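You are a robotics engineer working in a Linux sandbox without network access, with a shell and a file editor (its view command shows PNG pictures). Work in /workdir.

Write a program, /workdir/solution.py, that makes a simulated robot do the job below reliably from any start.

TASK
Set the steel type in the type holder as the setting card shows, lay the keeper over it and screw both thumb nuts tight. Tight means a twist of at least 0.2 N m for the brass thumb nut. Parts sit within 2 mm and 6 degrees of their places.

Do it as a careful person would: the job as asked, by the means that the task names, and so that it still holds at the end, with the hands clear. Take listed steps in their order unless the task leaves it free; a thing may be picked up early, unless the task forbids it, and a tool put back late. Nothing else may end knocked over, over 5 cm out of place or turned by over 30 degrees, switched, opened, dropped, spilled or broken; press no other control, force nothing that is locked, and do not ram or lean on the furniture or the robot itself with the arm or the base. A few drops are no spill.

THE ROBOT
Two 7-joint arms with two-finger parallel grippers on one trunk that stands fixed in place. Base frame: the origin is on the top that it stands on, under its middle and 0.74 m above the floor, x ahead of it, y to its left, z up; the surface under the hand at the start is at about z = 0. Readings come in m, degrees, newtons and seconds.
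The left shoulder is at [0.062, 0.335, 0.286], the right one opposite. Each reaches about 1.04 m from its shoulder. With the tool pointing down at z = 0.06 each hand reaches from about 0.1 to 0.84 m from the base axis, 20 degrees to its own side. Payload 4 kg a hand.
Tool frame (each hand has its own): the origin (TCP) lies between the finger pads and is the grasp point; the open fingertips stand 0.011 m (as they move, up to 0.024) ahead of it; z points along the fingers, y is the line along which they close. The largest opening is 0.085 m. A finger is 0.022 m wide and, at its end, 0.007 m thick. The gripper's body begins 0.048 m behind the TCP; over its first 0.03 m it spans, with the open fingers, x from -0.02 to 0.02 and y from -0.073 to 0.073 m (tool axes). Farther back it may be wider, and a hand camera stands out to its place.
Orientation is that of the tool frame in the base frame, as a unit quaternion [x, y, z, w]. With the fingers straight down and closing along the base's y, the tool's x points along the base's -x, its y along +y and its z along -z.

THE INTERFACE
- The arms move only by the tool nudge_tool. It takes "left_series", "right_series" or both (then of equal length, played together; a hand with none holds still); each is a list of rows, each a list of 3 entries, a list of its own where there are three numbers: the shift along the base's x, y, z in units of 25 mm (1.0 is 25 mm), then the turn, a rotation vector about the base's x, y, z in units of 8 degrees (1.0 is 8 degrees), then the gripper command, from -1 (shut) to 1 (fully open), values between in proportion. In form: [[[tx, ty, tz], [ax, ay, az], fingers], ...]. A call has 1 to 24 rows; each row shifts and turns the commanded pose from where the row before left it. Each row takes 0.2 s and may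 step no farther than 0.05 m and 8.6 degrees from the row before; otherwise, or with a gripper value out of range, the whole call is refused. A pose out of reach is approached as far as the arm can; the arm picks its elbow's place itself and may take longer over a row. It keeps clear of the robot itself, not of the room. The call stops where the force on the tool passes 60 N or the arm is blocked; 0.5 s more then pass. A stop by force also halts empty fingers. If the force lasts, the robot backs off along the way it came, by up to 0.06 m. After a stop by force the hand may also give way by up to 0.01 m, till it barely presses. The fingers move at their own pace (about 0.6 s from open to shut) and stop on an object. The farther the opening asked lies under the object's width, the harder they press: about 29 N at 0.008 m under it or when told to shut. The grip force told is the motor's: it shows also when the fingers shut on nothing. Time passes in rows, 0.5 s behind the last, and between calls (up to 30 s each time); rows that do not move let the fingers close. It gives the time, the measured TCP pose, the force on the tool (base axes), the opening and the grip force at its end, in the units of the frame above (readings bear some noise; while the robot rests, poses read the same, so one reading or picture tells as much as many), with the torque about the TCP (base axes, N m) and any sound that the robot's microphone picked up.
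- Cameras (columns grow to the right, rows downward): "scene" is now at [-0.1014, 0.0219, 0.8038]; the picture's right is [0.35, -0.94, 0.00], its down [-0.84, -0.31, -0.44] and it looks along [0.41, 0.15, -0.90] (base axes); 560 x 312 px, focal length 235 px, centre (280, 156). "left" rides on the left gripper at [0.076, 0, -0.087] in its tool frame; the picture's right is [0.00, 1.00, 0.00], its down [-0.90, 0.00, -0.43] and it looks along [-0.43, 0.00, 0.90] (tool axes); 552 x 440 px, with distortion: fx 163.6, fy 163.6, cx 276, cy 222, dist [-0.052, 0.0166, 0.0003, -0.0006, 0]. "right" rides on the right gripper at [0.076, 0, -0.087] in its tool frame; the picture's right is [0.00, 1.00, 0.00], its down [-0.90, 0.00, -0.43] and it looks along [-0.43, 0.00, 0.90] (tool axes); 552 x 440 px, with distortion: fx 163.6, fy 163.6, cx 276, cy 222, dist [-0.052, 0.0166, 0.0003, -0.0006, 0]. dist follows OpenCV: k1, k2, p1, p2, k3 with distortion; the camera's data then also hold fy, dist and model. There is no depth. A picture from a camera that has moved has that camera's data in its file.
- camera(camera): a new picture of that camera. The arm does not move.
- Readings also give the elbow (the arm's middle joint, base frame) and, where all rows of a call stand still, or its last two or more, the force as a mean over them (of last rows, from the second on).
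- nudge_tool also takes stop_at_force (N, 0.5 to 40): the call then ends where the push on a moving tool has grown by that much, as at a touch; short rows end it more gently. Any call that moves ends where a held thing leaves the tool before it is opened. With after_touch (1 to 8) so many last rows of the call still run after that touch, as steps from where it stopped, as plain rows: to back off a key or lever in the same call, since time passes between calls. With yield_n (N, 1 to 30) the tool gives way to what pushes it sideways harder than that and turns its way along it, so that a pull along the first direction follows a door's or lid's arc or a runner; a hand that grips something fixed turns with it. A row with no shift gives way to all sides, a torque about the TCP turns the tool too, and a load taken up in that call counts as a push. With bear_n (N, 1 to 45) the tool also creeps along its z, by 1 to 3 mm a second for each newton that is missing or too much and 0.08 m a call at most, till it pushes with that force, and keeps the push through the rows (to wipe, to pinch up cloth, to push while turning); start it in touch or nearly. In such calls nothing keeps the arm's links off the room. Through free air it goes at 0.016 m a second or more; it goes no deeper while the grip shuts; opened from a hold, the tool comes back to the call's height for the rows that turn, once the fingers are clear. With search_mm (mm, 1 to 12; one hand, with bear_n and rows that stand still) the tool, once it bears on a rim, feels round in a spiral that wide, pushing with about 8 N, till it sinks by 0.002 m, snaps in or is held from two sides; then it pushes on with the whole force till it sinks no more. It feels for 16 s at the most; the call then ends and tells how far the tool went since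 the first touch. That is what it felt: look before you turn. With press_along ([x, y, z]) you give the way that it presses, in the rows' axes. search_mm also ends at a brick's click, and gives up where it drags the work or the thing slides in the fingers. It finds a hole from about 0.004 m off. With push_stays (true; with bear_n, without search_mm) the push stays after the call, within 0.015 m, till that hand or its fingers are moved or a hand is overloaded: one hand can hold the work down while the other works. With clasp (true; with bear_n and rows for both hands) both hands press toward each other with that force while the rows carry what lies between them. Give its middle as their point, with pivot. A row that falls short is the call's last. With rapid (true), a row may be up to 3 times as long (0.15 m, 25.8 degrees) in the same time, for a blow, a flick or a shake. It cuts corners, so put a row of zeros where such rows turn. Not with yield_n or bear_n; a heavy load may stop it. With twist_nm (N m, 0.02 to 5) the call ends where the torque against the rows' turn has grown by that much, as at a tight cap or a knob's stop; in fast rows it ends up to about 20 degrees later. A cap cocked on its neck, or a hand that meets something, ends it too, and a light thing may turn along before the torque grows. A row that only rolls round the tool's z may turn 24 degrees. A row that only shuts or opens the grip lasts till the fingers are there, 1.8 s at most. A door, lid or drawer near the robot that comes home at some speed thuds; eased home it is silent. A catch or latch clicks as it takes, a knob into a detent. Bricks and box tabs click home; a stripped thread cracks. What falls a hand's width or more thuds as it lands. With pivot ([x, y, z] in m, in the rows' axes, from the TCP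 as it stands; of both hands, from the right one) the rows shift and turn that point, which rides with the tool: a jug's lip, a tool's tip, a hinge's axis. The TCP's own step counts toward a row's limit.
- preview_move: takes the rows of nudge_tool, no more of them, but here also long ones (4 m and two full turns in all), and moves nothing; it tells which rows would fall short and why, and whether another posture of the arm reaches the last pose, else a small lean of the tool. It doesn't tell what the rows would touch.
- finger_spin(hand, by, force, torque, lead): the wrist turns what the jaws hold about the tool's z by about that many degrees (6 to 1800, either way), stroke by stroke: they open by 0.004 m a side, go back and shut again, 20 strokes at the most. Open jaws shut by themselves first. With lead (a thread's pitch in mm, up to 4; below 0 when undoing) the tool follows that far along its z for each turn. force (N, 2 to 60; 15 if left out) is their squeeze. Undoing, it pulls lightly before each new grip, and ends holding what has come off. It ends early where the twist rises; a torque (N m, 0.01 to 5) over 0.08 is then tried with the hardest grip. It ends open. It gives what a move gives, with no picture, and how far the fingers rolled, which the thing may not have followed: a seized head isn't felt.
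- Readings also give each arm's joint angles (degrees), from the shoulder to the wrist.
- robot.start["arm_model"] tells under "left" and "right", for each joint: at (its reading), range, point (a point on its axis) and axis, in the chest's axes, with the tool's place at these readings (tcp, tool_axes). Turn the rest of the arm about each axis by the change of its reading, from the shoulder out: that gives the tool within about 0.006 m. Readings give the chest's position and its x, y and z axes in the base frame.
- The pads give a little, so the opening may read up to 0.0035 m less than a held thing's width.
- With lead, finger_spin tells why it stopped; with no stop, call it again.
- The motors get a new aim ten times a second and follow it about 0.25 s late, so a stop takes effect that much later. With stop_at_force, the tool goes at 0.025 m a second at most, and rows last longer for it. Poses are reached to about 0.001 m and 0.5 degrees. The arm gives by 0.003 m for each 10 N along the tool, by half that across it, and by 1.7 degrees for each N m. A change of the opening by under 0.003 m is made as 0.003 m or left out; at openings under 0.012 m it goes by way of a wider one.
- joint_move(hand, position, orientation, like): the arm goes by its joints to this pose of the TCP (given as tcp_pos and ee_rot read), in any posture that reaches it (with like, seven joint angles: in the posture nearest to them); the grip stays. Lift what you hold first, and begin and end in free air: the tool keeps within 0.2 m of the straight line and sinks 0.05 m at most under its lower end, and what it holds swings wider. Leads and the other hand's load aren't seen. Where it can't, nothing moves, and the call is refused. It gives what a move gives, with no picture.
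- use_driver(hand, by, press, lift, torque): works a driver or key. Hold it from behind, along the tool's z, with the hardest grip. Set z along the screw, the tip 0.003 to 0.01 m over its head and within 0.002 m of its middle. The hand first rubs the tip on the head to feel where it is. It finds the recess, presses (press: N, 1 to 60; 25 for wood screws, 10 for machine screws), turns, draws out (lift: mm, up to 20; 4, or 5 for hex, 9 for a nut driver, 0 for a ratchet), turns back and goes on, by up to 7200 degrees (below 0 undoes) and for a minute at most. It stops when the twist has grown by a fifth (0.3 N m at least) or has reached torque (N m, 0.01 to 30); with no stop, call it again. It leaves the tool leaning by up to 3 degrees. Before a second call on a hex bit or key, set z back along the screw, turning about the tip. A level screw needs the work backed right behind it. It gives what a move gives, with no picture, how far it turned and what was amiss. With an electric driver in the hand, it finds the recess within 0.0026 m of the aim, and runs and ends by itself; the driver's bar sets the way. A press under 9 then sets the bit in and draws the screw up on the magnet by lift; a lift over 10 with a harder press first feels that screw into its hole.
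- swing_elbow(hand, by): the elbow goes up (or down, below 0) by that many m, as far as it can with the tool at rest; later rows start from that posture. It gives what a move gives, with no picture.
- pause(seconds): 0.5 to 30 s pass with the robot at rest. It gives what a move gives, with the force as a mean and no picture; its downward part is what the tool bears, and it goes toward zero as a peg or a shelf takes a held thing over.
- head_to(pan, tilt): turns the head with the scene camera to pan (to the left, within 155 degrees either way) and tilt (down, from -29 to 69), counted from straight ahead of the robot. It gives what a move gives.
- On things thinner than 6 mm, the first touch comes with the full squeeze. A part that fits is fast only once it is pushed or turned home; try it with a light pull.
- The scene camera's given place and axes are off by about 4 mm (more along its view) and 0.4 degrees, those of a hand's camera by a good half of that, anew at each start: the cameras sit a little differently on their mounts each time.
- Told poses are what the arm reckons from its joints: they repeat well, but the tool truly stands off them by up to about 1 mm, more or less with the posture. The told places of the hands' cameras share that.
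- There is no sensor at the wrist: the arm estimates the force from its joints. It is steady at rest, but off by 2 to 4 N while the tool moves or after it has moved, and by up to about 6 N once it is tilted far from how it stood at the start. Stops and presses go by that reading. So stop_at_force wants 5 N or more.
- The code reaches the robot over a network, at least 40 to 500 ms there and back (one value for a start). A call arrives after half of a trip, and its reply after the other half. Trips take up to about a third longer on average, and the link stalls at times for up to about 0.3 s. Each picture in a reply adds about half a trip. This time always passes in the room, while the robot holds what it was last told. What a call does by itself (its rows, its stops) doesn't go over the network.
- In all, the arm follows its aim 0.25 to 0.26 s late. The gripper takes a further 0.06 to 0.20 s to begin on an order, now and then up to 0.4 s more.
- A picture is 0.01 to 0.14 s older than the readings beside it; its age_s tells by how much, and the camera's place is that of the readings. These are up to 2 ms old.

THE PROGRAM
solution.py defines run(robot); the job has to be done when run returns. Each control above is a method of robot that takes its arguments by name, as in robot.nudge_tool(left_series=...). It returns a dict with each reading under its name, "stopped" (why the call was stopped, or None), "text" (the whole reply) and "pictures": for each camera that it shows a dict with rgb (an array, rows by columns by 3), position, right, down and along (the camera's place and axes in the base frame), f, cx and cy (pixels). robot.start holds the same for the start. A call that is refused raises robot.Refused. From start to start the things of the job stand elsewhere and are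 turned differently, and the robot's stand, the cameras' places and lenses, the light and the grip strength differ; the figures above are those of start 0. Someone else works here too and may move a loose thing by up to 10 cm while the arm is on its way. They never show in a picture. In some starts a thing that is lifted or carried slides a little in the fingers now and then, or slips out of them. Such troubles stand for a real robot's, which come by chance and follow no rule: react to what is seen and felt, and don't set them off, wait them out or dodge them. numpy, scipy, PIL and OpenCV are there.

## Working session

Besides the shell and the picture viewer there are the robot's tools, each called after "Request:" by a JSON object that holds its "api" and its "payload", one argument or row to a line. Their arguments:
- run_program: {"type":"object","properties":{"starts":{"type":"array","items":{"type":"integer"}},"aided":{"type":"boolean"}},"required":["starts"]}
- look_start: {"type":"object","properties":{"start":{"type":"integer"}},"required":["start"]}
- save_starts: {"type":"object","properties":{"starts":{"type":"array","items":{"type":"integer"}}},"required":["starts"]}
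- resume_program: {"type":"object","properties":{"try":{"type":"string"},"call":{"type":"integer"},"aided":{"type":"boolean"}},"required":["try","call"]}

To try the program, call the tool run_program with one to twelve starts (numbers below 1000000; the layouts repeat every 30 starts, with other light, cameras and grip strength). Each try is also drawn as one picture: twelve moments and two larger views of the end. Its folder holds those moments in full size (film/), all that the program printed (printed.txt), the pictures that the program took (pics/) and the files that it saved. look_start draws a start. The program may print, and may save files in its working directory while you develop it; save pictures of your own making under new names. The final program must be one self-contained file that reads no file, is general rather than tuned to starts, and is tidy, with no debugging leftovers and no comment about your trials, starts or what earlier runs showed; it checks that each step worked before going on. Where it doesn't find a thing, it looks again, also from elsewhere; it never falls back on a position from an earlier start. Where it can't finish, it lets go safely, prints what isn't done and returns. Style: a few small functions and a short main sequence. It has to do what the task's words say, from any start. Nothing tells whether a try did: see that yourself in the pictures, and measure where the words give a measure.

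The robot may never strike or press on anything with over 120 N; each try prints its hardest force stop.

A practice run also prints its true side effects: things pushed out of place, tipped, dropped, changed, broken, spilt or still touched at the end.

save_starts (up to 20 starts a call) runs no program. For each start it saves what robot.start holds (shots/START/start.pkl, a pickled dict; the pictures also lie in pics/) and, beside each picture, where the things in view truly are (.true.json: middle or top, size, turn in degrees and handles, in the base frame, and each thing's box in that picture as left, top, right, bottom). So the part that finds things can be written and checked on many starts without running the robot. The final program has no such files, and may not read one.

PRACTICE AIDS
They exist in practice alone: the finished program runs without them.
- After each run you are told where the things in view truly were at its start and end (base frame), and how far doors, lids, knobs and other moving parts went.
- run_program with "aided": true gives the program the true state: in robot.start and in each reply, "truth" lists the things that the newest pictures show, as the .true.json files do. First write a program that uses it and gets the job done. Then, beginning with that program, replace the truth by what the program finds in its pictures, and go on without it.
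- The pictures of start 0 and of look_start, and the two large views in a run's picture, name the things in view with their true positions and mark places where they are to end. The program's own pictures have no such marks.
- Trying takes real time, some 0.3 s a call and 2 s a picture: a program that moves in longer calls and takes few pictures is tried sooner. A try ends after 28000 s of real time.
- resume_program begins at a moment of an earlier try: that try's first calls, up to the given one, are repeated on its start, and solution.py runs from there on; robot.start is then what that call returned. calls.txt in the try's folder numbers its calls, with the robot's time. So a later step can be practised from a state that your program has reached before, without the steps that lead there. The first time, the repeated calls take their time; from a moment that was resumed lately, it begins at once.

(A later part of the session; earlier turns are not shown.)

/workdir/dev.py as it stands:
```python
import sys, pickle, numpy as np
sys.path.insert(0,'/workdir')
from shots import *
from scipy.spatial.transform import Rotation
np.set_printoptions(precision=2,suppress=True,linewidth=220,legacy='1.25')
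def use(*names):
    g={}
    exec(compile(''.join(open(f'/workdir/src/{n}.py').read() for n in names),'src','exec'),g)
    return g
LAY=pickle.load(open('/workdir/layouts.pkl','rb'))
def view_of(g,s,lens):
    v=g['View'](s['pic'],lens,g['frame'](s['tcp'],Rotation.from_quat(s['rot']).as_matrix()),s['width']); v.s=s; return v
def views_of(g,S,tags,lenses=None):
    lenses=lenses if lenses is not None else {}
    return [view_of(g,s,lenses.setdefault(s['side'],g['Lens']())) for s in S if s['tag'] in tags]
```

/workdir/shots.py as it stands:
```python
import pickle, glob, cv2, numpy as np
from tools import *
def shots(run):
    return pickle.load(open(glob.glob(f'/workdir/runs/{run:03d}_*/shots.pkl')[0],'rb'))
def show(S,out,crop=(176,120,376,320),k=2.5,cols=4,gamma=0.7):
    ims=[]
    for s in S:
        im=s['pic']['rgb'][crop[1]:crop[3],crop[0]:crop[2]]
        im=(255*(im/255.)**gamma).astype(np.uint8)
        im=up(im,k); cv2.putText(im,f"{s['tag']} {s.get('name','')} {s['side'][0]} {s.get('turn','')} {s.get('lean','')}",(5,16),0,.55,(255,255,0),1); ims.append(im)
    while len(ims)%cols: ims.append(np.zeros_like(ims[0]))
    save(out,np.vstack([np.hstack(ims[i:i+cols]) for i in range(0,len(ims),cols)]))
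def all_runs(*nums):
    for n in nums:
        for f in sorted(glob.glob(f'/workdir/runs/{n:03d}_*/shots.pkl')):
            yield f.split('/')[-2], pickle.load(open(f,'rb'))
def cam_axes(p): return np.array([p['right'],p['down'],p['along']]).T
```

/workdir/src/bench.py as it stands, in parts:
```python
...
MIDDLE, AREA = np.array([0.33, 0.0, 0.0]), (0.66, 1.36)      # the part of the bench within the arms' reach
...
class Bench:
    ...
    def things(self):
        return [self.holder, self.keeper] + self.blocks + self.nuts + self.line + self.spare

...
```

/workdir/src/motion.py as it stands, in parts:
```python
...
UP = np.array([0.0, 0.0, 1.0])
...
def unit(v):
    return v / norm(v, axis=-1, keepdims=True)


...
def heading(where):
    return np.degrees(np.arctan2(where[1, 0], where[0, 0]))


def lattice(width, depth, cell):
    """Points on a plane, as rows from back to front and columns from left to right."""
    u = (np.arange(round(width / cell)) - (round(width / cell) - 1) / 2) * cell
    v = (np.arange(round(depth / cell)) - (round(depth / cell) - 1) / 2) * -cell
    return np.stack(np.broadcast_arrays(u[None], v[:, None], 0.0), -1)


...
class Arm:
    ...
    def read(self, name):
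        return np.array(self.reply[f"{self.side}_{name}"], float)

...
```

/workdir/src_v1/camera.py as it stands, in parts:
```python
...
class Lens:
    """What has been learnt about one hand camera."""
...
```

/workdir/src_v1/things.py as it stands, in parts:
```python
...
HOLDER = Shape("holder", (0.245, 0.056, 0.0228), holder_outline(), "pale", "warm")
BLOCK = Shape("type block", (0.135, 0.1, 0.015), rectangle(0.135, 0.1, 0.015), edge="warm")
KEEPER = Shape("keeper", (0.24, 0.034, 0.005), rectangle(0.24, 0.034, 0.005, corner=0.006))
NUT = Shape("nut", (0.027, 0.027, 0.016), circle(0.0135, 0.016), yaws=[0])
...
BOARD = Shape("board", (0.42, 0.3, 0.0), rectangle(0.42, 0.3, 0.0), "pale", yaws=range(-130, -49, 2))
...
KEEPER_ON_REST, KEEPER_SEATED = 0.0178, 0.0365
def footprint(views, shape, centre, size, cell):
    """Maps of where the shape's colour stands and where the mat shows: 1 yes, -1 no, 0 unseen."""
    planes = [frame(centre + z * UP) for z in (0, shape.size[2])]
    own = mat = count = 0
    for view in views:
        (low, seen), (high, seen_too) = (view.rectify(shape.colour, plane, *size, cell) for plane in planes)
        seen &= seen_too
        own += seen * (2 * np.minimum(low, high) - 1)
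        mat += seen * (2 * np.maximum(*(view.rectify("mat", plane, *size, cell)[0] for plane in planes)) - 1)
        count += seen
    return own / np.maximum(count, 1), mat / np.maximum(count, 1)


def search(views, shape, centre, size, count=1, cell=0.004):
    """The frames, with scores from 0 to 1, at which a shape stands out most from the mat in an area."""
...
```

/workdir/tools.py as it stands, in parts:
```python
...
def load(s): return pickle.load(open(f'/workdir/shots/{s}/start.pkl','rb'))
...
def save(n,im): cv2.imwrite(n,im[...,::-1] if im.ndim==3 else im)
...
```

Request:
{"api": "run_program", "payload": {
  "starts": [3,11,26,5,9,17,18,19],
  "aided": true
}}

```text
start 3: the program ran to its end; ended at 1197 s after 428 calls; force stops 0; side effects: none; picture: runs/025_start3/film.png
truly, at the start (base frame, m): figure seven type middle [0.116, 0.115, 0.025], turned -86.0 degrees; figure two type middle [0.177, 0.103, 0.025], turned -86.0 degrees; letter p type middle [0.181, 0.039, 0.025], turned -86.0 degrees; figure three type middle [0.193, -0.494, 0.025], turned -88.0 degrees; figure seven type middle [0.252, -0.476, 0.025], turned -88.0 degrees; figure four type middle [0.254, -0.54, 0.025], turned -88.0 degrees; type keeper middle [0.279, -0.194, 0.02], turned -79.0 degrees; brass thumb nut middle [0.284, -0.019, 0.008], turned -111.0 degrees; brass thumb nut middle [0.321, -0.351, 0.008], turned -121.0 degrees; type holder leaflet middle [0.49, -0.573, 0.133], turned -98.0 degrees; setting card middle [0.508, -0.058, 0.133], turned -101.0 degrees; letter f type middle [0.253, -0.508, 0.025], turned -88.0 degrees; keeper rest middle [0.279, -0.194, 0.009], turned -79.0 degrees; type block middle [0.223, -0.509, 0.008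], turned -88.0 degrees; type holder middle [0.195, -0.22, 0.027], turned -90.0 degrees; letter r type middle [0.192, -0.462, 0.025], turned -88.0 degrees
truly, at the end (base frame, m): figure seven type middle [0.116, 0.115, 0.025], turned -86.0 degrees; dash type middle [0.121, 0.052, 0.025], turned -86.0 degrees; letter k type middle [0.123, 0.02, 0.025], turned -86.0 degrees; figure two type middle [0.177, 0.103, 0.025], turned -86.0 degrees; letter p type middle [0.181, 0.039, 0.025], turned -86.0 degrees; figure three type middle [0.193, -0.494, 0.025], turned -88.0 degrees; figure five type middle [0.194, -0.526, 0.025], turned -88.0 degrees; letter l type middle [0.195, -0.558, 0.025], turned -88.0 degrees; figure seven type middle [0.252, -0.476, 0.025], turned -88.0 degrees; figure four type middle [0.254, -0.54, 0.025], turned -88.0 degrees; type keeper middle [0.279, -0.194, 0.02], turned -79.0 degrees; brass thumb nut middle [0.284, -0.019, 0.008], turned -111.0 degrees; brass thumb nut middle [0.321, -0.351, 0.008], turned -121.0 degrees; letter f type middle [0.253, -0.508, 0.025], turned -88.0 degrees; type block middle [0.223, -0.509, 0.008], turned -88.0 degrees; letter r type middle [0.192, -0.462, 0.025], turned -88.0 degrees
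Stopped: the card, the holder, the keeper, two type blocks and two nuts were not all found. Not done: finding the parts, reading the card, setting the type, laying the keeper, screwing the thumb nuts tight.

start 11: the program ran to its end; ended at 1737 s after 977 calls; force stops 0; side effects: none; picture: runs/025_start11/film.png
truly, at the start (base frame, m): figure seven type middle [0.216, 0.573, 0.025], turned -106.0 degrees; dash type middle [0.198, 0.512, 0.025], turned -106.0 degrees; letter k type middle [0.189, 0.481, 0.025], turned -106.0 degrees; figure two type middle [0.269, 0.541, 0.025], turned -106.0 degrees; letter p type middle [0.251, 0.48, 0.025], turned -106.0 degrees; figure three type middle [0.187, -0.005, 0.025], turned -108.0 degrees; figure five type middle [0.177, -0.035, 0.025], turned -108.0 degrees; letter l type middle [0.167, -0.066, 0.025], turned -108.0 degrees; figure seven type middle [0.249, -0.008, 0.025], turned -108.0 degrees; figure four type middle [0.229, -0.069, 0.025], turned -108.0 degrees; type keeper middle [0.328, 0.216, 0.02], turned -80.0 degrees; brass thumb nut middle [0.289, 0.388, 0.008], turned -56.0 degrees; brass thumb nut middle [0.325, 0.03, 0.008], turned -107.0 degrees; setting card middle [0.527, 0.351, 0.133], turned -92.0 degrees; type holder leaflet middle [0.527, -0.122, 0.133], turned -96.0 degrees; figure one type middle [0.26, 0.51, 0.025], turned -106.0 degrees
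truly, at the end (base frame, m): figure seven type middle [0.244, 0.297, 0.027], turned -91.0 degrees; dash type middle [0.244, 0.234, 0.027], turned -91.0 degrees; letter k type middle [0.245, 0.313, 0.027], turned -91.0 degrees; figure two type middle [0.244, 0.25, 0.027], turned -91.0 degrees; letter p type middle [0.242, 0.169, 0.027], turned -90.0 degrees; figure three type middle [0.244, 0.281, 0.027], turned -91.0 degrees; figure five type middle [0.244, 0.265, 0.027], turned -91.0 degrees; letter l type middle [0.243, 0.185, 0.027], turned -91.0 degrees; figure seven type middle [0.243, 0.217, 0.027], turned -91.0 degrees; figure four type middle [0.243, 0.201, 0.027], turned -91.0 degrees; type keeper middle [0.244, 0.242, 0.039], turned -91.0 degrees; brass thumb nut middle [0.245, 0.347, 0.049], turned -98.0 degrees; brass thumb nut middle [0.325, 0.03, 0.008], turned -107.0 degrees; outer plate middle [0.212, -0.707, 0.02], turned -90.0 degrees; inner plate middle [0.212, -0.813, 0.02], turned -90.0 degrees; push-on clip middle [0.267, -0.707, 0.019], turned -90.0 degrees
Stopped: the nut is not to be found. Not done: screwing the thumb nuts tight.

start 26: the program ran to its end; ended at 458 s after 323 calls; force stops 0; side effects: none; picture: runs/025_start26/film.png
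truly, at the start (base frame, m): figure seven type middle [0.154, 0.431, 0.025], turned -77.0 degrees; dash type middle [0.168, 0.369, 0.025], turned -77.0 degrees; letter k type middle [0.175, 0.337, 0.025], turned -77.0 degrees; figure two type middle [0.216, 0.429, 0.025], turned -77.0 degrees; letter p type middle [0.23, 0.367, 0.025], turned -77.0 degrees; figure seven type middle [0.184, -0.06, 0.025], turned -62.0 degrees; figure four type middle [0.215, -0.116, 0.025], turned -62.0 degrees; type keeper middle [0.262, 0.176, 0.02], turned -90.0 degrees; brass thumb nut middle [0.302, 0.347, 0.008], turned -98.0 degrees; brass thumb nut middle [0.35, -0.066, 0.008], turned -63.0 degrees; setting card middle [0.496, 0.373, 0.133], turned -75.0 degrees; figure one type middle [0.223, 0.398, 0.025], turned -77.0 degrees; keeper rest middle [0.262, 0.176, 0.009], turned -90.0 degrees; type holder middle [0.195, 0.13, 0.027], turned -90.0 degrees; type block middle [0.194, 0.391, 0.008], turned -77.0 degrees; letter e type middle [0.161, 0.4, 0.025], turned -77.0 degrees
truly, at the end (base frame, m): dash type middle [0.12, 0.155, 0.006], turned 21.0 degrees; letter k type middle [0.195, 0.202, 0.027], turned -90.0 degrees; figure two type middle [0.195, 0.138, 0.027], turned -90.0 degrees; letter p type middle [0.23, 0.367, 0.025], turned -77.0 degrees; figure three type middle [0.195, 0.17, 0.027], turned -90.0 degrees; figure five type middle [0.154, -0.131, 0.025], turned -62.0 degrees; letter l type middle [0.17, -0.159, 0.025], turned -62.0 degrees; figure seven type middle [0.195, 0.186, 0.027], turned -90.0 degrees; figure four type middle [0.215, -0.117, 0.025], turned -62.0 degrees; type keeper middle [0.262, 0.176, 0.02], turned -90.0 degrees; brass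 thumb nut middle [0.302, 0.347, 0.008], turned -98.0 degrees; brass thumb nut middle [0.35, -0.066, 0.008], turned -63.0 degrees; outer plate middle [0.162, -0.807, 0.02], turned -90.0 degrees; push-on clip middle [0.217, -0.807, 0.019], turned -90.0 degrees; outer plate middle [0.272, -0.807, 0.02], turned -90.0 degrees; plate board middle [0.245, -0.86, 0.011], turned -90.0 degrees
Stopped: the right arm was stopped: None. Not done: setting the type, laying the keeper, screwing the thumb nuts tight.

start 5: the program ran to its end; ended at 479 s after 317 calls; force stops 0; side effects: none; picture: runs/025_start5/film.png
truly, at the start (base frame, m): figure seven type middle [0.205, 0.402, 0.025], turned -74.0 degrees; dash type middle [0.223, 0.34, 0.025], turned -74.0 degrees; letter k type middle [0.232, 0.31, 0.025], turned -74.0 degrees; figure two type middle [0.267, 0.403, 0.025], turned -74.0 degrees; letter p type middle [0.285, 0.342, 0.025], turned -74.0 degrees; figure three type middle [0.185, -0.128, 0.025], turned -126.0 degrees; figure five type middle [0.166, -0.154, 0.025], turned -126.0 degrees; letter l type middle [0.148, -0.18, 0.025], turned -126.0 degrees; figure seven type middle [0.243, -0.15, 0.025], turned -126.0 degrees; figure four type middle [0.206, -0.202, 0.025], turned -126.0 degrees; type keeper middle [0.343, 0.113, 0.02], turned -108.0 degrees; brass thumb nut middle [0.352, 0.297, 0.008], turned -90.0 degrees; brass thumb nut middle [0.341, -0.048, 0.008], turned -90.0 degrees; keeper rest middle [0.343, 0.113, 0.009], turned -108.0 degrees; type holder middle [0.245, 0.13, 0.027], turned -90.0 degrees; letter r type middle [0.204, -0.102, 0.025], turned -126.0 degrees
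truly, at the end (base frame, m): figure seven type middle [0.151, 0.141, 0.019], turned 0.0 degrees; dash type middle [0.223, 0.34, 0.025], turned -74.0 degrees; letter k type middle [0.135, 0.141, 0.019], turned 0.0 degrees; figure two type middle [0.267, 0.403, 0.025], turned -74.0 degrees; letter p type middle [0.285, 0.342, 0.025], turned -74.0 degrees; figure three type middle [0.185, -0.128, 0.025], turned -126.0 degrees; figure five type middle [0.166, -0.154, 0.025], turned -126.0 degrees; letter l type middle [0.148, -0.18, 0.025], turned -126.0 degrees; figure seven type middle [0.243, -0.15, 0.025], turned -126.0 degrees; figure four type middle [0.206, -0.202, 0.025], turned -126.0 degrees; type keeper middle [0.343, 0.113, 0.02], turned -108.0 degrees; brass thumb nut middle [0.352, 0.297, 0.008], turned -90.0 degrees; brass thumb nut middle [0.341, -0.048, 0.008], turned -90.0 degrees; outer plate middle [0.212, -0.807, 0.02], turned -90.0 degrees; push-on clip middle [0.267, -0.807, 0.019], turned -90.0 degrees; outer plate middle [0.322, -0.807, 0.02], turned -90.0 degrees
Stopped: the type is no longer where it was. Not done: setting the type, laying the keeper, screwing the thumb nuts tight.

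start 9: the program ran to its end; ended at 95 s after 34 calls; force stops 0; side effects: none; picture: runs/025_start9/film.png
truly, at the start (base frame, m): figure seven type middle [0.185, 0.429, 0.025], turned -115.0 degrees; dash type middle [0.158, 0.371, 0.025], turned -115.0 degrees; letter k type middle [0.145, 0.342, 0.025], turned -115.0 degrees; figure two type middle [0.233, 0.389, 0.025], turned -115.0 degrees; letter p type middle [0.206, 0.331, 0.025], turned -115.0 degrees; figure three type middle [0.153, -0.156, 0.025], turned -77.0 degrees; figure five type middle [0.161, -0.187, 0.025], turned -77.0 degrees; letter l type middle [0.168, -0.218, 0.025], turned -77.0 degrees; figure seven type middle [0.208, -0.127, 0.025], turned -77.0 degrees; figure four type middle [0.223, -0.189, 0.025], turned -77.0 degrees; type keeper middle [0.282, 0.11, 0.02], turned -88.0 degrees; brass thumb nut middle [0.315, 0.349, 0.008], turned -56.0 degrees; brass thumb nut middle [0.298, -0.099, 0.008], turned -110.0 degrees; type holder leaflet middle [0.512, -0.198, 0.133], turned -87.0 degrees; keeper rest middle [0.282, 0.11, 0.009], turned -88.0 degrees; letter f type middle [0.215, -0.158, 0.025], turned -77.0 degrees
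truly, at the end (base frame, m): figure seven type middle [0.185, 0.429, 0.025], turned -115.0 degrees; dash type middle [0.158, 0.371, 0.025], turned -115.0 degrees; letter k type middle [0.145, 0.342, 0.025], turned -115.0 degrees; figure two type middle [0.233, 0.389, 0.025], turned -115.0 degrees; letter p type middle [0.206, 0.331, 0.025], turned -115.0 degrees; figure three type middle [0.153, -0.156, 0.025], turned -77.0 degrees; figure five type middle [0.161, -0.187, 0.025], turned -77.0 degrees; letter l type middle [0.168, -0.218, 0.025], turned -77.0 degrees; figure seven type middle [0.208, -0.127, 0.025], turned -77.0 degrees; figure four type middle [0.223, -0.189, 0.025], turned -77.0 degrees; type keeper middle [0.282, 0.11, 0.02], turned -88.0 degrees; brass thumb nut middle [0.315, 0.349, 0.008], turned -56.0 degrees; brass thumb nut middle [0.298, -0.099, 0.008], turned -110.0 degrees; outer plate middle [0.162, -0.807, 0.02], turned -90.0 degrees; push-on clip middle [0.217, -0.807, 0.019], turned -90.0 degrees; outer plate middle [0.272, -0.807, 0.02], turned -90.0 degrees
Stopped: the setting card cannot be read. Not done: reading the card, setting the type, laying the keeper, screwing the thumb nuts tight.

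start 17: the program ran to its end; ended at 1062 s after 565 calls; force stops 0; side effects: none; picture: runs/025_start17/film.png
truly, at the start (base frame, m): figure seven type middle [0.209, 0.399, 0.025], turned -76.0 degrees; dash type middle [0.225, 0.337, 0.025], turned -76.0 degrees; letter k type middle [0.233, 0.306, 0.025], turned -76.0 degrees; figure two type middle [0.271, 0.398, 0.025], turned -76.0 degrees; letter p type middle [0.287, 0.336, 0.025], turned -76.0 degrees; figure seven type middle [0.233, -0.12, 0.025], turned -103.0 degrees; figure four type middle [0.219, -0.182, 0.025], turned -103.0 degrees; type keeper middle [0.342, 0.126, 0.02], turned -102.0 degrees; brass thumb nut middle [0.413, 0.332, 0.008], turned -87.0 degrees; brass thumb nut middle [0.33, -0.055, 0.008], turned -106.0 degrees; setting card middle [0.568, 0.324, 0.133], turned -84.0 degrees; type holder leaflet middle [0.54, -0.203, 0.133], turned -81.0 degrees; figure one type middle [0.279, 0.367, 0.025], turned -76.0 degrees; keeper rest middle [0.342, 0.126, 0.009], turned -102.0 degrees; type block middle [0.25, 0.36, 0.008], turned -76.0 degrees; letter f type middle [0.226, -0.151, 0.025], turned -103.0 degrees
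truly, at the end (base frame, m): figure seven type middle [0.244, 0.106, 0.027], turned -90.0 degrees; dash type middle [0.244, 0.122, 0.027], turned -90.0 degrees; letter k type middle [0.245, 0.202, 0.027], turned -90.0 degrees; figure two type middle [0.244, 0.138, 0.027], turned -90.0 degrees; letter p type middle [0.244, 0.058, 0.027], turned -90.0 degrees; figure three type middle [0.244, 0.17, 0.027], turned -90.0 degrees; figure five type middle [0.245, 0.154, 0.027], turned -91.0 degrees; letter l type middle [0.244, 0.074, 0.027], turned -90.0 degrees; figure seven type middle [0.245, 0.186, 0.027], turned -91.0 degrees; figure four type middle [0.244, 0.09, 0.027], turned -90.0 degrees; type keeper middle [0.244, 0.13, 0.039], turned -90.0 degrees; brass thumb nut middle [0.243, 0.024, 0.049], turned 11.0 degrees; brass thumb nut middle [0.245, 0.236, 0.049], turned 53.0 degrees; outer plate middle [0.212, -0.807, 0.02], turned -90.0 degrees; push-on clip middle [0.267, -0.807, 0.019], turned -90.0 degrees; outer plate middle [0.322, -0.807, 0.02], turned -90.0 degrees

start 18: the program ran to its end; ended at 667 s after 377 calls; force stops 0; side effects: none; picture: runs/025_start18/film.png
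truly, at the start (base frame, m): figure seven type middle [0.177, 0.516, 0.025], turned -96.0 degrees; dash type middle [0.17, 0.452, 0.025], turned -96.0 degrees; letter k type middle [0.167, 0.421, 0.025], turned -96.0 degrees; figure two type middle [0.235, 0.494, 0.025], turned -96.0 degrees; letter p type middle [0.228, 0.43, 0.025], turned -96.0 degrees; figure three type middle [0.199, -0.025, 0.025], turned -92.0 degrees; figure five type middle [0.198, -0.057, 0.025], turned -92.0 degrees; letter l type middle [0.197, -0.089, 0.025], turned -92.0 degrees; figure seven type middle [0.259, -0.011, 0.025], turned -92.0 degrees; figure four type middle [0.258, -0.075, 0.025], turned -92.0 degrees; type keeper middle [0.365, 0.208, 0.02], turned -100.0 degrees; brass thumb nut middle [0.373, 0.453, 0.008], turned -117.0 degrees; brass thumb nut middle [0.278, 0.068, 0.008], turned -80.0 degrees; setting card middle [0.527, 0.345, 0.133], turned -90.0 degrees; figure one type middle [0.232, 0.462, 0.025], turned -96.0 degrees; letter f type middle [0.259, -0.043, 0.025], turned -92.0 degrees
truly, at the end (base frame, m): figure seven type middle [0.245, 0.286, 0.027], turned -90.0 degrees; dash type middle [0.17, 0.452, 0.025], turned -96.0 degrees; letter k type middle [0.245, 0.302, 0.027], turned -90.0 degrees; figure two type middle [0.163, 0.155, 0.006], turned -95.0 degrees; letter p type middle [0.228, 0.43, 0.025], turned -96.0 degrees; figure three type middle [0.245, 0.27, 0.027], turned -90.0 degrees; figure five type middle [0.245, 0.254, 0.027], turned -90.0 degrees; letter l type middle [0.197, -0.089, 0.025], turned -92.0 degrees; figure seven type middle [0.259, -0.011, 0.025], turned -92.0 degrees; type keeper middle [0.365, 0.208, 0.02], turned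 -100.0 degrees; brass thumb nut middle [0.373, 0.453, 0.008], turned -117.0 degrees; brass thumb nut middle [0.278, 0.068, 0.008], turned -80.0 degrees; outer plate middle [0.212, -0.707, 0.02], turned -90.0 degrees; inner plate middle [0.212, -0.813, 0.02], turned -90.0 degrees; push-on clip middle [0.267, -0.707, 0.019], turned -90.0 degrees; inner plate middle [0.267, -0.813, 0.02], turned -90.0 degrees
Stopped: the type is no longer where it was. Not done: setting the type, laying the keeper, screwing the thumb nuts tight.

start 19: the program ran to its end; ended at 1161 s after 408 calls; force stops 0; side effects: none; picture: runs/025_start19/film.png
truly, at the start (base frame, m): figure seven type middle [0.237, 0.441, 0.025], turned -102.0 degrees; dash type middle [0.224, 0.379, 0.025], turned -102.0 degrees; letter k type middle [0.217, 0.347, 0.025], turned -102.0 degrees; figure two type middle [0.293, 0.413, 0.025], turned -102.0 degrees; letter p type middle [0.279, 0.35, 0.025], turned -102.0 degrees; figure three type middle [0.142, -0.085, 0.025], turned -126.0 degrees; figure five type middle [0.124, -0.11, 0.025], turned -126.0 degrees; letter l type middle [0.105, -0.136, 0.025], turned -126.0 degrees; figure seven type middle [0.2, -0.107, 0.025], turned -126.0 degrees; figure four type middle [0.162, -0.159, 0.025], turned -126.0 degrees; type keeper middle [0.353, 0.117, 0.02], turned -91.0 degrees; brass thumb nut middle [0.382, 0.316, 0.008], turned -77.0 degrees; brass thumb nut middle [0.348, -0.054, 0.008], turned -114.0 degrees; keeper rest middle [0.353, 0.117, 0.009], turned -91.0 degrees; type holder middle [0.245, 0.13, 0.027], turned -90.0 degrees; letter r type middle [0.161, -0.059, 0.025], turned -126.0 degrees
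truly, at the end (base frame, m): dash type middle [0.224, 0.379, 0.025], turned -102.0 degrees; letter k type middle [0.217, 0.347, 0.025], turned -102.0 degrees; figure three type middle [0.142, -0.085, 0.025], turned -126.0 degrees; figure five type middle [0.124, -0.11, 0.025], turned -126.0 degrees; letter l type middle [0.105, -0.136, 0.025], turned -126.0 degrees; figure seven type middle [0.2, -0.107, 0.025], turned -126.0 degrees; figure four type middle [0.162, -0.159, 0.025], turned -126.0 degrees; type keeper middle [0.353, 0.117, 0.02], turned -91.0 degrees; brass thumb nut middle [0.382, 0.316, 0.008], turned -77.0 degrees; brass thumb nut middle [0.348, -0.054, 0.008], turned -114.0 degrees; outer plate middle [0.212, -0.807, 0.02], turned -90.0 degrees; push-on clip middle [0.267, -0.807, 0.019], turned -90.0 degrees; outer plate middle [0.322, -0.807, 0.02], turned -90.0 degrees; inner plate middle [0.212, -0.913, 0.02], turned -90.0 degrees; plate board middle [0.295, -0.86, 0.011], turned -90.0 degrees; inner plate middle [0.267, -0.913, 0.02], turned -90.0 degrees
Stopped: the card, the holder, the keeper, two type blocks and two nuts were not all found. Not done: finding the parts, reading the card, setting the type, laying the keeper, screwing the thumb nuts tight.
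```

```bash
cd /workdir; for s in 3 19 9; do echo "=== $s"; head -c 1500 runs/025_start$s/log.txt; done; for s in 11 26 5 18 17; do echo "=== $s"; grep -n "TROUBLE\|STOP\|LOOKED\|SEARCHED\|resists\|SOUND" runs/025_start$s/log.txt | cut -c1-190 | head -24; done
```

```text
=== 3
[66s 43] stock False False False
[108s 71] stock False False False
[154s 105] stock False False False
[154s 105] TROUBLE the card, the holder, the keeper, two type blocks and two nuts were not all found call 54
[214s 147] stock False False False
[257s 177] stock False False False
[302s 210] stock False False False
[302s 210] TROUBLE the card, the holder, the keeper, two type blocks and two nuts were not all found call 107
[361s 250] stock False False False
[402s 278] stock False False False
[448s 308] stock False False False
[448s 308] TROUBLE the card, the holder, the keeper, two type blocks and two nuts were not all found call 160
[506s 349] stock False False False
[549s 382] stock False False False
[594s 414] stock False False False
[594s 414] TROUBLE the card, the holder, the keeper, two type blocks and two nuts were not all found call 213
[652s 461] stock False False False
[695s 495] stock False False False
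[742s 531] stock False False False
[742s 531] TROUBLE the card, the holder, the keeper, two type blocks and two nuts were not all found call 266
[802s 574] stock False False False
[844s 608] stock False False False
[890s 648] stock False False False
[890s 648] TROUBLE the card, the holder, the keeper, two type blocks and two nuts were not all found call 319
[949s 691] stock False False False
[991s 726] stock False False False
[1036s 761] stock False False False
[1036s 761] TROUBLE the card, the holder, the keeper, two type blocks and two nuts were not all found call 3=== 19
[64s 43] stock False False False
[106s 71] stock False False False
[152s 102] stock False False False
[152s 102] TROUBLE the card, the holder, the keeper, two type blocks and two nuts were not all found call 55
[211s 145] stock False False False
[252s 172] stock False False False
[299s 204] stock False False False
[299s 204] TROUBLE the card, the holder, the keeper, two type blocks and two nuts were not all found call 108
[358s 244] stock False False False
[401s 276] stock False False False
[446s 306] stock False False False
[446s 306] TROUBLE the card, the holder, the keeper, two type blocks and two nuts were not all found call 160
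[502s 345] stock False False False
[542s 376] stock False False False
[586s 410] stock False False False
[586s 410] TROUBLE the card, the holder, the keeper, two type blocks and two nuts were not all found call 209
[643s 453] stock False False False
[683s 484] stock False False False
[728s 519] stock False False False
[728s 519] TROUBLE the card, the holder, the keeper, two type blocks and two nuts were not all found call 258
[783s 561] stock False False False
[824s 592] stock False False False
[867s 627] stock False False False
[867s 627] TROUBLE the card, the holder, the keeper, two type blocks and two nuts were not all found call 307
[923s 672] stock False False False
[964s 703] stock False False False
[1007s 738] stock False False False
[1007s 738] TROUBLE the card, the holder, the keeper, two type blocks and two nuts were not all found call 3=== 9
[65s 44] stock True [('holder', [190.0, 130.0], -90), ('keeper', [282.0, 106.0], -87), ('type block', [186.0, -170.0], -75), ('type block', [190.0, 370.0], -114), ('nut', [314.0, 350.0], 0), ('nut', [298.0, -102.0], 0)] ('card', [360.0, 342.0], -88)
[65s 44] TROUBLE the setting card cannot be read call 22
[69s 46] TROUBLE the setting card cannot be read call 23
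[71s 47] TROUBLE the setting card cannot be read call 24
[72s 48] TROUBLE the setting card cannot be read call 25
[74s 48] TROUBLE the setting card cannot be read call 26
[76s 49] TROUBLE the setting card cannot be read call 27
[78s 50] TROUBLE the setting card cannot be read call 28
[79s 51] TROUBLE the setting card cannot be read call 29
[95s 61] end
=== 11
25:[201s 154]     # 119 nudge_tool STOP stopped in row 5 (left hand): the force on the tool changed by as much as was asked; the commanded pose now li
26:[203s 155]     # 120 nudge_tool STOP stopped in row 3 (left hand): the force on the tool changed by as much as was asked; the commanded pose now li
28:[210s 164]     # 121 nudge_tool STOP stopped in row 2 (left hand): it sank and bears again, or is held from two sides; the commanded pose is now th
29:[210s 164]   SEARCHED to 5.8
89:[406s 342]     # 283 nudge_tool STOP stopped in row 7 (right hand): the force on the tool changed by as much as was asked; the commanded pose now l
96:[429s 361] TROUBLE the type is no longer where it was call 297
101:[447s 375] LOOKED FOR type [199.7, 511.8, 6.0] tilt 0.0 dash type err [1.7, -0.2, -0.0] yaw 0.0 tilt 0
106:[459s 385] TROUBLE the type is no longer where it was call 317
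111:[476s 398] LOOKED FOR type [199.7, 511.9, 6.0] tilt 0.0 dash type err [1.7, -0.1, -0.0] yaw 0.0 tilt 0
116:[487s 408] TROUBLE the type is no longer where it was call 337
121:[504s 422] LOOKED FOR type [199.7, 512.1, 6.0] tilt 0.0 dash type err [1.7, 0.1, -0.0] yaw 0.1 tilt 0
126:[517s 435] TROUBLE the type is no longer where it was call 358
131:[534s 450] LOOKED FOR type [199.7, 512.0, 6.0] tilt 0.0 dash type err [1.7, -0.0, -0.0] yaw 0.1 tilt 0
132:[539s 454] TROUBLE the left arm was stopped: None call 371
137:[559s 470] LOOKED FOR type [199.8, 512.0, 6.0] tilt 0.0 dash type err [1.8, -0.0, 0.0] yaw 0.1 tilt 0
163:[606s 525] TROUBLE the type in the hand and the holder cannot be made out call 429
164:[624s 543]     # 441 nudge_tool STOP stopped in row 7 (left hand): the force on the tool changed by as much as was asked; the commanded pose now li
165:[625s 544]     # 442 nudge_tool STOP stopped in row 3 (left hand): the force on the tool changed by as much as was asked; the commanded pose now li
169:[634s 551] LOOKED FOR type [150.0, 220.0, 0.0] tilt 0.0 dash type err [1.0, -1.0, 0.0] yaw 0.0 tilt 0
180:[683s 596]     # 481 nudge_tool STOP stopped in row 7 (right hand): the force on the tool changed by as much as was asked; the commanded pose now l
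181:[684s 598]     # 482 nudge_tool STOP stopped in row 3 (right hand): the force on the tool changed by as much as was asked; the commanded pose now l
183:[702s 631]   SEARCHED to 18.0
239:[813s 753] TROUBLE the keeper is no longer where it was call 594
250:[842s 778] LOOKED FOR keeper [329.8, 215.3, 17.8] tilt 0.0 type keeper err [1.8, -0.7, 0.3] yaw -0.4 tilt 0
=== 26
42:[188s 152]     # 128 nudge_tool STOP stopped in row 7 (right hand): the force on the tool changed by as much as was asked; the commanded pose now l
77:[338s 279]     # 245 nudge_tool STOP stopped in row 3 (left hand): the held thing left the tool; the commanded pose is now the measured one
78:[338s 279] TROUBLE a part slipped out of the fingers call 245
81:[343s 284] LOOKED FOR type [86.2, 89.6, 66.5] tilt 5.6 n/a
85:[368s 302] TROUBLE the type is no longer where it was call 260
88:[375s 307] LOOKED FOR type [86.2, 89.6, 66.5] tilt 5.6 n/a
92:[382s 313] TROUBLE the type is no longer where it was call 271
95:[389s 319] LOOKED FOR type [86.2, 89.6, 66.5] tilt 5.6 n/a
99:[396s 326] TROUBLE the type is no longer where it was call 282
102:[403s 331] LOOKED FOR type [86.2, 89.6, 66.5] tilt 5.6 n/a
106:[410s 338] TROUBLE the type is no longer where it was call 293
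109:[417s 344] LOOKED FOR type [86.2, 89.6, 66.5] tilt 5.6 n/a
113:[424s 351] TROUBLE the type is no longer where it was call 304
116:[431s 357] LOOKED FOR type [86.2, 89.6, 66.5] tilt 5.6 n/a
120:[439s 364] TROUBLE the type is no longer where it was call 315
121:[444s 369] TROUBLE the right arm was stopped: None call 318
=== 5
22:[159s 118]     # 90 nudge_tool STOP stopped in row 6 (right hand): the force on the tool changed by as much as was asked; the commanded pose now l
23:[160s 120]     # 91 nudge_tool STOP stopped in row 4 (right hand): the force on the tool changed by as much as was asked; the commanded pose now l
25:[164s 125]     # 92 nudge_tool STOP stopped in row 2 (right hand): it sank and bears again, or is held from two sides; the commanded pose is now t
26:[164s 125]   SEARCHED to 8.2
38:[200s 159]     # 123 nudge_tool STOP stopped in row 5 (right hand): the force on the tool changed by as much as was asked; the commanded pose now l
39:[202s 161]     # 124 nudge_tool STOP stopped in row 4 (right hand): the force on the tool changed by as much as was asked; the commanded pose now l
41:[220s 187]   SEARCHED to 8.0
43:[224s 193] TROUBLE a piece of type does not stand in its pocket call 129
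46:[233s 199] LOOKED FOR type [245.1, 185.8, 8.3] tilt 0.0 figure seven type err [5.1, 3.8, 0.3] yaw -1.0 tilt 0
71:[275s 245] TROUBLE the type in the hand and the holder cannot be made out call 179
72:[290s 262]     # 187 nudge_tool STOP stopped in row 7 (right hand): the force on the tool changed by as much as was asked; the commanded pose now l
73:[291s 264]     # 188 nudge_tool STOP stopped in row 3 (right hand): the force on the tool changed by as much as was asked; the commanded pose now l
77:[303s 273] LOOKED FOR type [150.0, 140.0, 0.0] tilt 0.0 figure seven type err [1.0, 0.0, 0.0] yaw 1.0 tilt 0
102:[350s 321] TROUBLE the type in the hand and the holder cannot be made out call 241
103:[365s 338]     # 249 nudge_tool STOP stopped in row 7 (right hand): the force on the tool changed by as much as was asked; the commanded pose now l
104:[366s 339]     # 250 nudge_tool STOP stopped in row 3 (right hand): the force on the tool changed by as much as was asked; the commanded pose now l
106:[376s 346] TROUBLE the right arm was stopped: None call 255
109:[381s 350] LOOKED FOR type [150.0, 140.0, 0.0] tilt 0.0 figure seven type err [0.0, 0.0, 0.0] yaw 1.0 tilt 0
113:[400s 366]     # 274 nudge_tool STOP stopped in row 4 (right hand): the held thing left the tool; the commanded pose is now the measured one
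114:[400s 366] TROUBLE a part slipped out of the fingers call 274
117:[410s 375] LOOKED FOR type [151.0, 140.0, 69.0] tilt 0.2 n/a
121:[422s 385] TROUBLE the type is no longer where it was call 287
124:[432s 393] LOOKED FOR type [151.0, 140.0, 69.0] tilt 0.2 n/a
128:[444s 402] TROUBLE the type is no longer where it was call 300
=== 18
26:[253s 182]     # 126 nudge_tool STOP stopped in row 4 (left hand): the force on the tool changed by as much as was asked; the commanded pose now li
27:[255s 184]     # 127 nudge_tool STOP stopped in row 3 (left hand): the force on the tool changed by as much as was asked; the commanded pose now li
29:[261s 190]     # 128 nudge_tool STOP stopped in row 2 (left hand): it sank and bears again, or is held from two sides; the commanded pose is now th
30:[261s 190]   SEARCHED to 7.5
43:[315s 236]     # 163 nudge_tool STOP stopped in row 5 (left hand): the force on the tool changed by as much as was asked; the commanded pose now li
44:[316s 238]     # 164 nudge_tool STOP stopped in row 3 (left hand): the force on the tool changed by as much as was asked; the commanded pose now li
46:[321s 242]     # 165 nudge_tool STOP stopped in row 2 (left hand): it sank and bears again, or is held from two sides; the commanded pose is now th
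47:[321s 242]   SEARCHED to 14.6
59:[369s 284]     # 195 nudge_tool STOP stopped in row 6 (right hand): the force on the tool changed by as much as was asked; the commanded pose now l
60:[371s 285]     # 196 nudge_tool STOP stopped in row 4 (right hand): the force on the tool changed by as much as was asked; the commanded pose now l
62:[374s 289]     # 197 nudge_tool STOP stopped in row 2 (right hand): it sank and bears again, or is held from two sides; the commanded pose is now t
63:[374s 289]   SEARCHED to 14.8
101:[477s 388] TROUBLE the type in the hand and the holder cannot be made out call 275
102:[491s 401]     # 283 nudge_tool STOP stopped in row 7 (right hand): the force on the tool changed by as much as was asked; the commanded pose now l
103:[493s 403]     # 284 nudge_tool STOP stopped in row 3 (right hand): the force on the tool changed by as much as was asked; the commanded pose now l
107:[506s 413] LOOKED FOR type [150.0, 220.0, 0.0] tilt 0.0 figure two type err [0.0, 0.0, 0.0] yaw 0.0 tilt 0
112:[533s 435]     # 308 nudge_tool STOP stopped in row 7 (right hand): the held thing left the tool; the commanded pose is now the measured one
113:[533s 435] TROUBLE a part slipped out of the fingers call 308
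116:[542s 443] LOOKED FOR type [196.9, 180.8, 69.4] tilt 3.9 n/a
120:[554s 455] TROUBLE the type is no longer where it was call 319
123:[564s 463] LOOKED FOR type [196.9, 180.8, 69.4] tilt 3.9 n/a
127:[574s 472] TROUBLE the type is no longer where it was call 330
130:[584s 478] LOOKED FOR type [196.9, 180.8, 69.4] tilt 3.9 n/a
134:[594s 487] TROUBLE the type is no longer where it was call 341
=== 17
22:[143s 108]     # 90 nudge_tool STOP stopped in row 6 (right hand): the force on the tool changed by as much as was asked; the commanded pose now l
35:[174s 140]     # 123 nudge_tool STOP stopped in row 6 (right hand): the force on the tool changed by as much as was asked; the commanded pose now l
99:[374s 321]     # 306 nudge_tool STOP stopped in row 7 (left hand): the force on the tool changed by as much as was asked; the commanded pose now li
112:[408s 356]     # 339 nudge_tool STOP stopped in row 7 (left hand): the force on the tool changed by as much as was asked; the commanded pose now li
178:[596s 546]     # 497 nudge_tool STOP stopped in row 6 (right hand): the force on the tool changed by as much as was asked; the commanded pose now l
179:[597s 548]     # 498 nudge_tool STOP stopped in row 3 (right hand): the force on the tool changed by as much as was asked; the commanded pose now l
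183:[770s 783]     # 501 finger_spin STOP the twist at the wrist rose to the torque asked for
185:[787s 805]     # 508 nudge_tool STOP stopped in row 3 (right hand): the torque grew by the amount asked; the commanded pose is now the measured one
186:[788s 806]   resists True turned -5
197:[842s 860]     # 547 nudge_tool STOP stopped in row 4 (left hand): the force on the tool changed by as much as was asked; the commanded pose now li
198:[844s 862]     # 548 nudge_tool STOP stopped in row 3 (left hand): the force on the tool changed by as much as was asked; the commanded pose now li
200:[853s 881]     # 549 nudge_tool STOP stopped in row 2 (left hand): it sank and bears again, or is held from two sides; the commanded pose is now th
201:[853s 881]   SEARCHED to 49.1
204:[1031s 1149]     # 552 finger_spin STOP the twist at the wrist rose to the torque asked for
206:[1049s 1175]     # 559 nudge_tool STOP stopped in row 2 (left hand): the torque grew by the amount asked; the commanded pose is now the measured one
207:[1050s 1177]   resists True turned -1
```

```bash
cd /workdir && cat > tmp/t41.py <<'EOF'
from dev import *
g=use('motion','camera','things','glyphs','bench','handling','rescue','job'); globals().update(g)
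for n in (3,19):
    S=pickle.load(open(f'runs/025_start{n}/shots.pkl','rb'))[:6]
    L={}; V=[view_of(g,s,L.setdefault(s['side'],Lens())) for s in S]
    print(n,{k:l.mat for k,l in L.items()},{k:LAY[n][k] for k in ('holder','keeper','A','B','nuts','cards')})
    for k in (2,6):
      for shape,c,z,area in ((BOARD,2,0,(.75,1.8)),(HOLDER,1,0,AREA),(KEEPER,1,KEEPER_ON_REST,AREA),(BLOCK,2,0,AREA),(NUT,6,0,AREA)):
        print('  ',k,shape.name,[(round(s,2),np.round(w[:2,3],2).tolist(),round(heading(w))) for s,w in search(V[:k],shape,MIDDLE+z*UP,area,c)])
    save(f'tmp/a{n}.png',np.hstack([S[0]['pic']['rgb'],S[1]['pic']['rgb']]))
save('tmp/a.png',np.vstack([rd('tmp/a3.png'),rd('tmp/a19.png')]))
EOF
./py tmp/t41.py
```

```text
3 {'left': array([0.79, 1.  , 0.82], dtype=float32), 'right': array([0.79, 1.  , 0.84], dtype=float32)} {'holder': (0.195, -0.22), 'keeper': [0.279, -0.194, -79.0], 'A': [0.1488, 0.0688, -86.0], 'B': [0.2229, -0.5091, -88.0], 'nuts': [[0.284, -0.019], [0.321, -0.351]], 'cards': [('type holder leaflet', 0.49, -0.573, -98.0), ('setting card', 0.508, -0.058, -101.0)]}
   2 board [(0.99, [0.39, -0.57], -100), (0.99, [0.41, -0.04], -102)]
   2 holder [(0.83, [0.19, -0.23], -90)]
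   2 keeper [(0.77, [0.28, -0.19], -78)]
   2 type block [(0.77, [0.15, 0.07], -87), (0.41, [0.22, -0.51], -93)]
   2 nut [(0.93, [0.28, -0.02], 0), (0.83, [0.32, -0.36], 0), (0.48, [0.19, 0.01], 0), (0.47, [0.19, 0.13], 0), (0.46, [0.26, -0.45], 0), (0.45, [0.29, -0.31], 0)]
   6 board [(0.97, [0.41, -0.03], -102), (0.97, [0.39, -0.57], -98)]
   6 holder [(0.77, [0.19, -0.23], -90)]
   6 keeper [(0.75, [0.28, -0.19], -78)]
   6 type block [(0.76, [0.15, 0.07], -87), (0.47, [0.22, -0.51], -90)]
   6 nut [(0.92, [0.28, -0.02], 0), (0.81, [0.32, -0.36], 0), (0.47, [0.19, 0.13], 0), (0.45, [0.19, 0.01], 0), (0.44, [0.26, -0.45], 0), (0.43, [0.29, -0.31], 0)]
19 {'left': array([0.74, 1.  , 0.88], dtype=float32), 'right': array([0.76, 1.  , 0.88], dtype=float32)} {'holder': (0.245, 0.13), 'keeper': [0.353, 0.117, -91.0], 'A': [0.2563, 0.3875, -102.0], 'B': [0.1565, -0.1155, -126.0], 'nuts': [[0.382, 0.316], [0.348, -0.054]], 'cards': []}
   2 board [(1.0, [0.46, -0.23], -100), (0.99, [0.45, 0.31], -86)]
   2 holder [(0.85, [0.24, 0.13], -90)]
   2 keeper [(0.73, [0.35, 0.12], -90)]
   2 type block [(0.69, [0.15, -0.11], -126), (0.51, [0.25, 0.39], -102)]
   2 nut [(0.93, [0.35, -0.05], 0), (0.8, [0.38, 0.32], 0), (0.48, [0.36, 0.23], 0), (0.45, [0.36, 0.01], 0), (0.42, [0.22, -0.09], 0), (0.39, [0.28, 0.32], 0)]
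   6 board [(1.0, [0.46, -0.23], -100), (0.99, [0.45, 0.31], -86)]
   6 holder [(0.8, [0.24, 0.13], -90)]
   6 keeper [(0.67, [0.35, 0.12], -90)]
   6 type block [(0.66, [0.15, -0.11], -126), (0.5, [0.25, 0.39], -102)]
   6 nut [(0.91, [0.35, -0.05], 0), (0.78, [0.38, 0.32], 0), (0.46, [0.36, 0.23], 0), (0.44, [0.36, 0.01], 0), (0.41, [0.22, -0.09], 0), (0.4, [0.29, 0.32], 0)]
```

View /workdir/tmp/a.png

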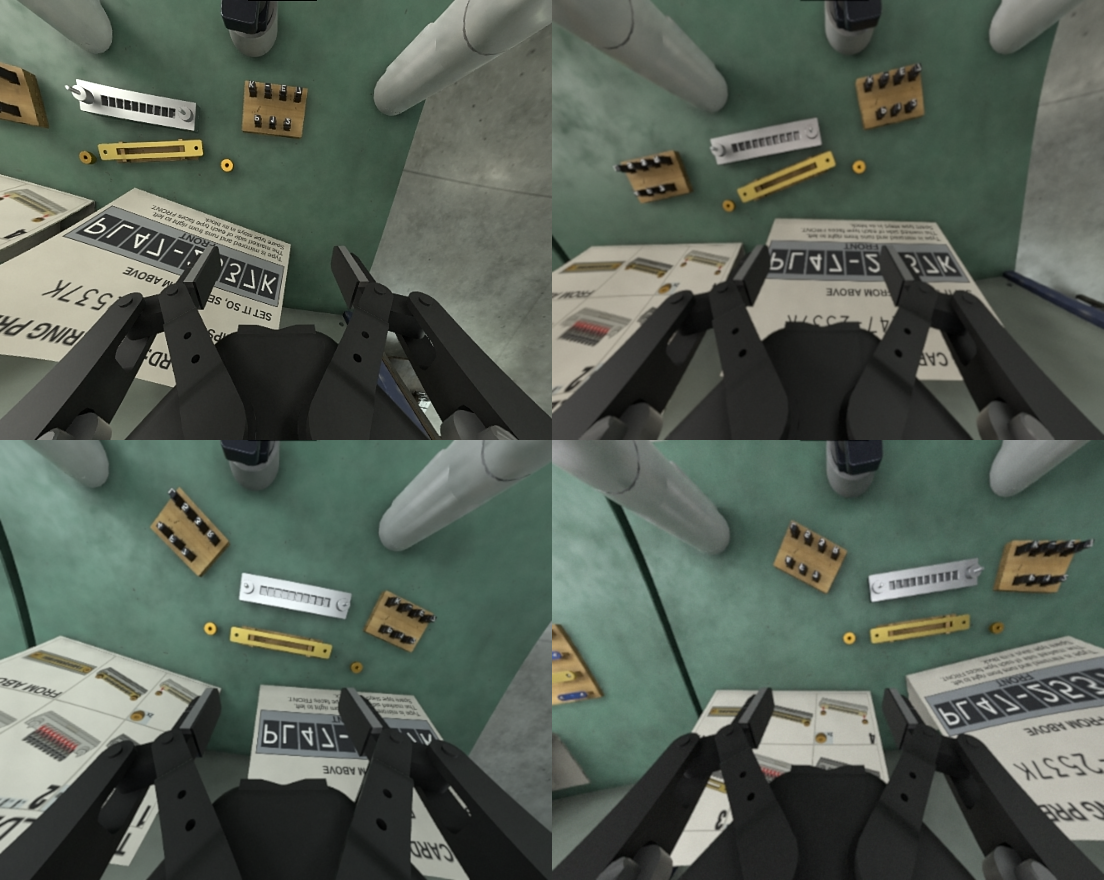

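```bash
cd /workdir && python3 - <<'EOF'
def sub(path, old, new):
    s=open(path).read(); assert s.count(old)==1,(path,old,s.count(old)); open(path,'w').write(s.replace(old,new))
sub('src/things.py','''    """Maps of where the shape's colour stands and where the mat shows: 1 yes, -1 no, 0 unseen."""''','''    """Maps of where the shape's colour stands and where the mat shows: 1 yes, -1 no, 0 unseen.

    The steeper a picture looks down on a place, the more it counts there.
    """''')
sub('src/things.py','''        seen &= seen_too
''','''        seen = (seen & seen_too) * unit(view.origin - centre - lattice(*size, cell))[..., 2] ** 6
''')
sub('src/things.py','return own / np.maximum(count, 1), mat / np.maximum(count, 1)','return own / (count + 1e-6), mat / (count + 1e-6)')
EOF
cat > tmp/t41.py <<'EOF'
from dev import *
g=use('motion','camera','things','glyphs','bench','handling','rescue','job'); globals().update(g)
for name,S in all_runs(14,15,25):
    S=[s for s in S if s['tag'].startswith('survey')][:6]
    L={}; V=[view_of(g,s,L.setdefault(s['side'],Lens())) for s in S]
    for k in sorted({2,len(V)}):
      out=[]
      for shape,c,z,area in ((BOARD,3,0,(.75,1.8)),(HOLDER,2,0,AREA),(KEEPER,2,KEEPER_ON_REST,AREA),(BLOCK,3,0,AREA),(NUT,3,0,AREA)):
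        out.append(f"{shape.name} {[round(s,2) for s,w in search(V[:k],shape,MIDDLE+z*UP,area,c)]}")
      print(name,k,*out)
EOF
./py tmp/t41.py
```

```text
014_start0 2 board [1.0, 1.0, 0.74] holder [0.91, 0.42] keeper [0.76, 0.48] type block [0.76, 0.74, 0.27] nut [0.92, 0.91, 0.55]
014_start2 2 board [1.0, 1.0, 0.7] holder [0.94, 0.43] keeper [0.81, 0.32] type block [0.77, 0.65, 0.27] nut [0.96, 0.9, 0.5]
014_start22 2 board [1.0, 0.99, 0.63] holder [0.95, 0.44] keeper [0.8, 0.38] type block [0.79, 0.64, 0.25] nut [0.92, 0.91, 0.52]
015_start0 2 board [1.0, 1.0, 0.74] holder [0.91, 0.42] keeper [0.76, 0.48] type block [0.76, 0.74, 0.27] nut [0.93, 0.91, 0.56]
015_start2 2 board [1.0, 1.0, 0.7] holder [0.94, 0.43] keeper [0.81, 0.33] type block [0.78, 0.65, 0.27] nut [0.97, 0.91, 0.5]
015_start22 2 board [1.0, 0.99, 0.63] holder [0.95, 0.44] keeper [0.81, 0.37] type block [0.8, 0.64, 0.25] nut [0.93, 0.93, 0.51]
015_start26 2 board [1.0, 0.99, 0.63] holder [0.89, 0.43] keeper [0.81, 0.43] type block [0.85, 0.79, 0.26] nut [0.97, 0.93, 0.48]Traceback (most recent call last):
  File "/workdir/tmp/t41.py", line 9, in <module>
    out.append(f"{shape.name} {[round(s,2) for s,w in search(V[:k],shape,MIDDLE+z*UP,area,c)]}")
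                                                      ~~~~~~^^^^^^^^^^^^^^^^^^^^^^^^^^^^^^^^
  File "src", line 597, in search
  File "src", line 595, in share
AttributeError: 'float' object has no attribute 'astype'
```

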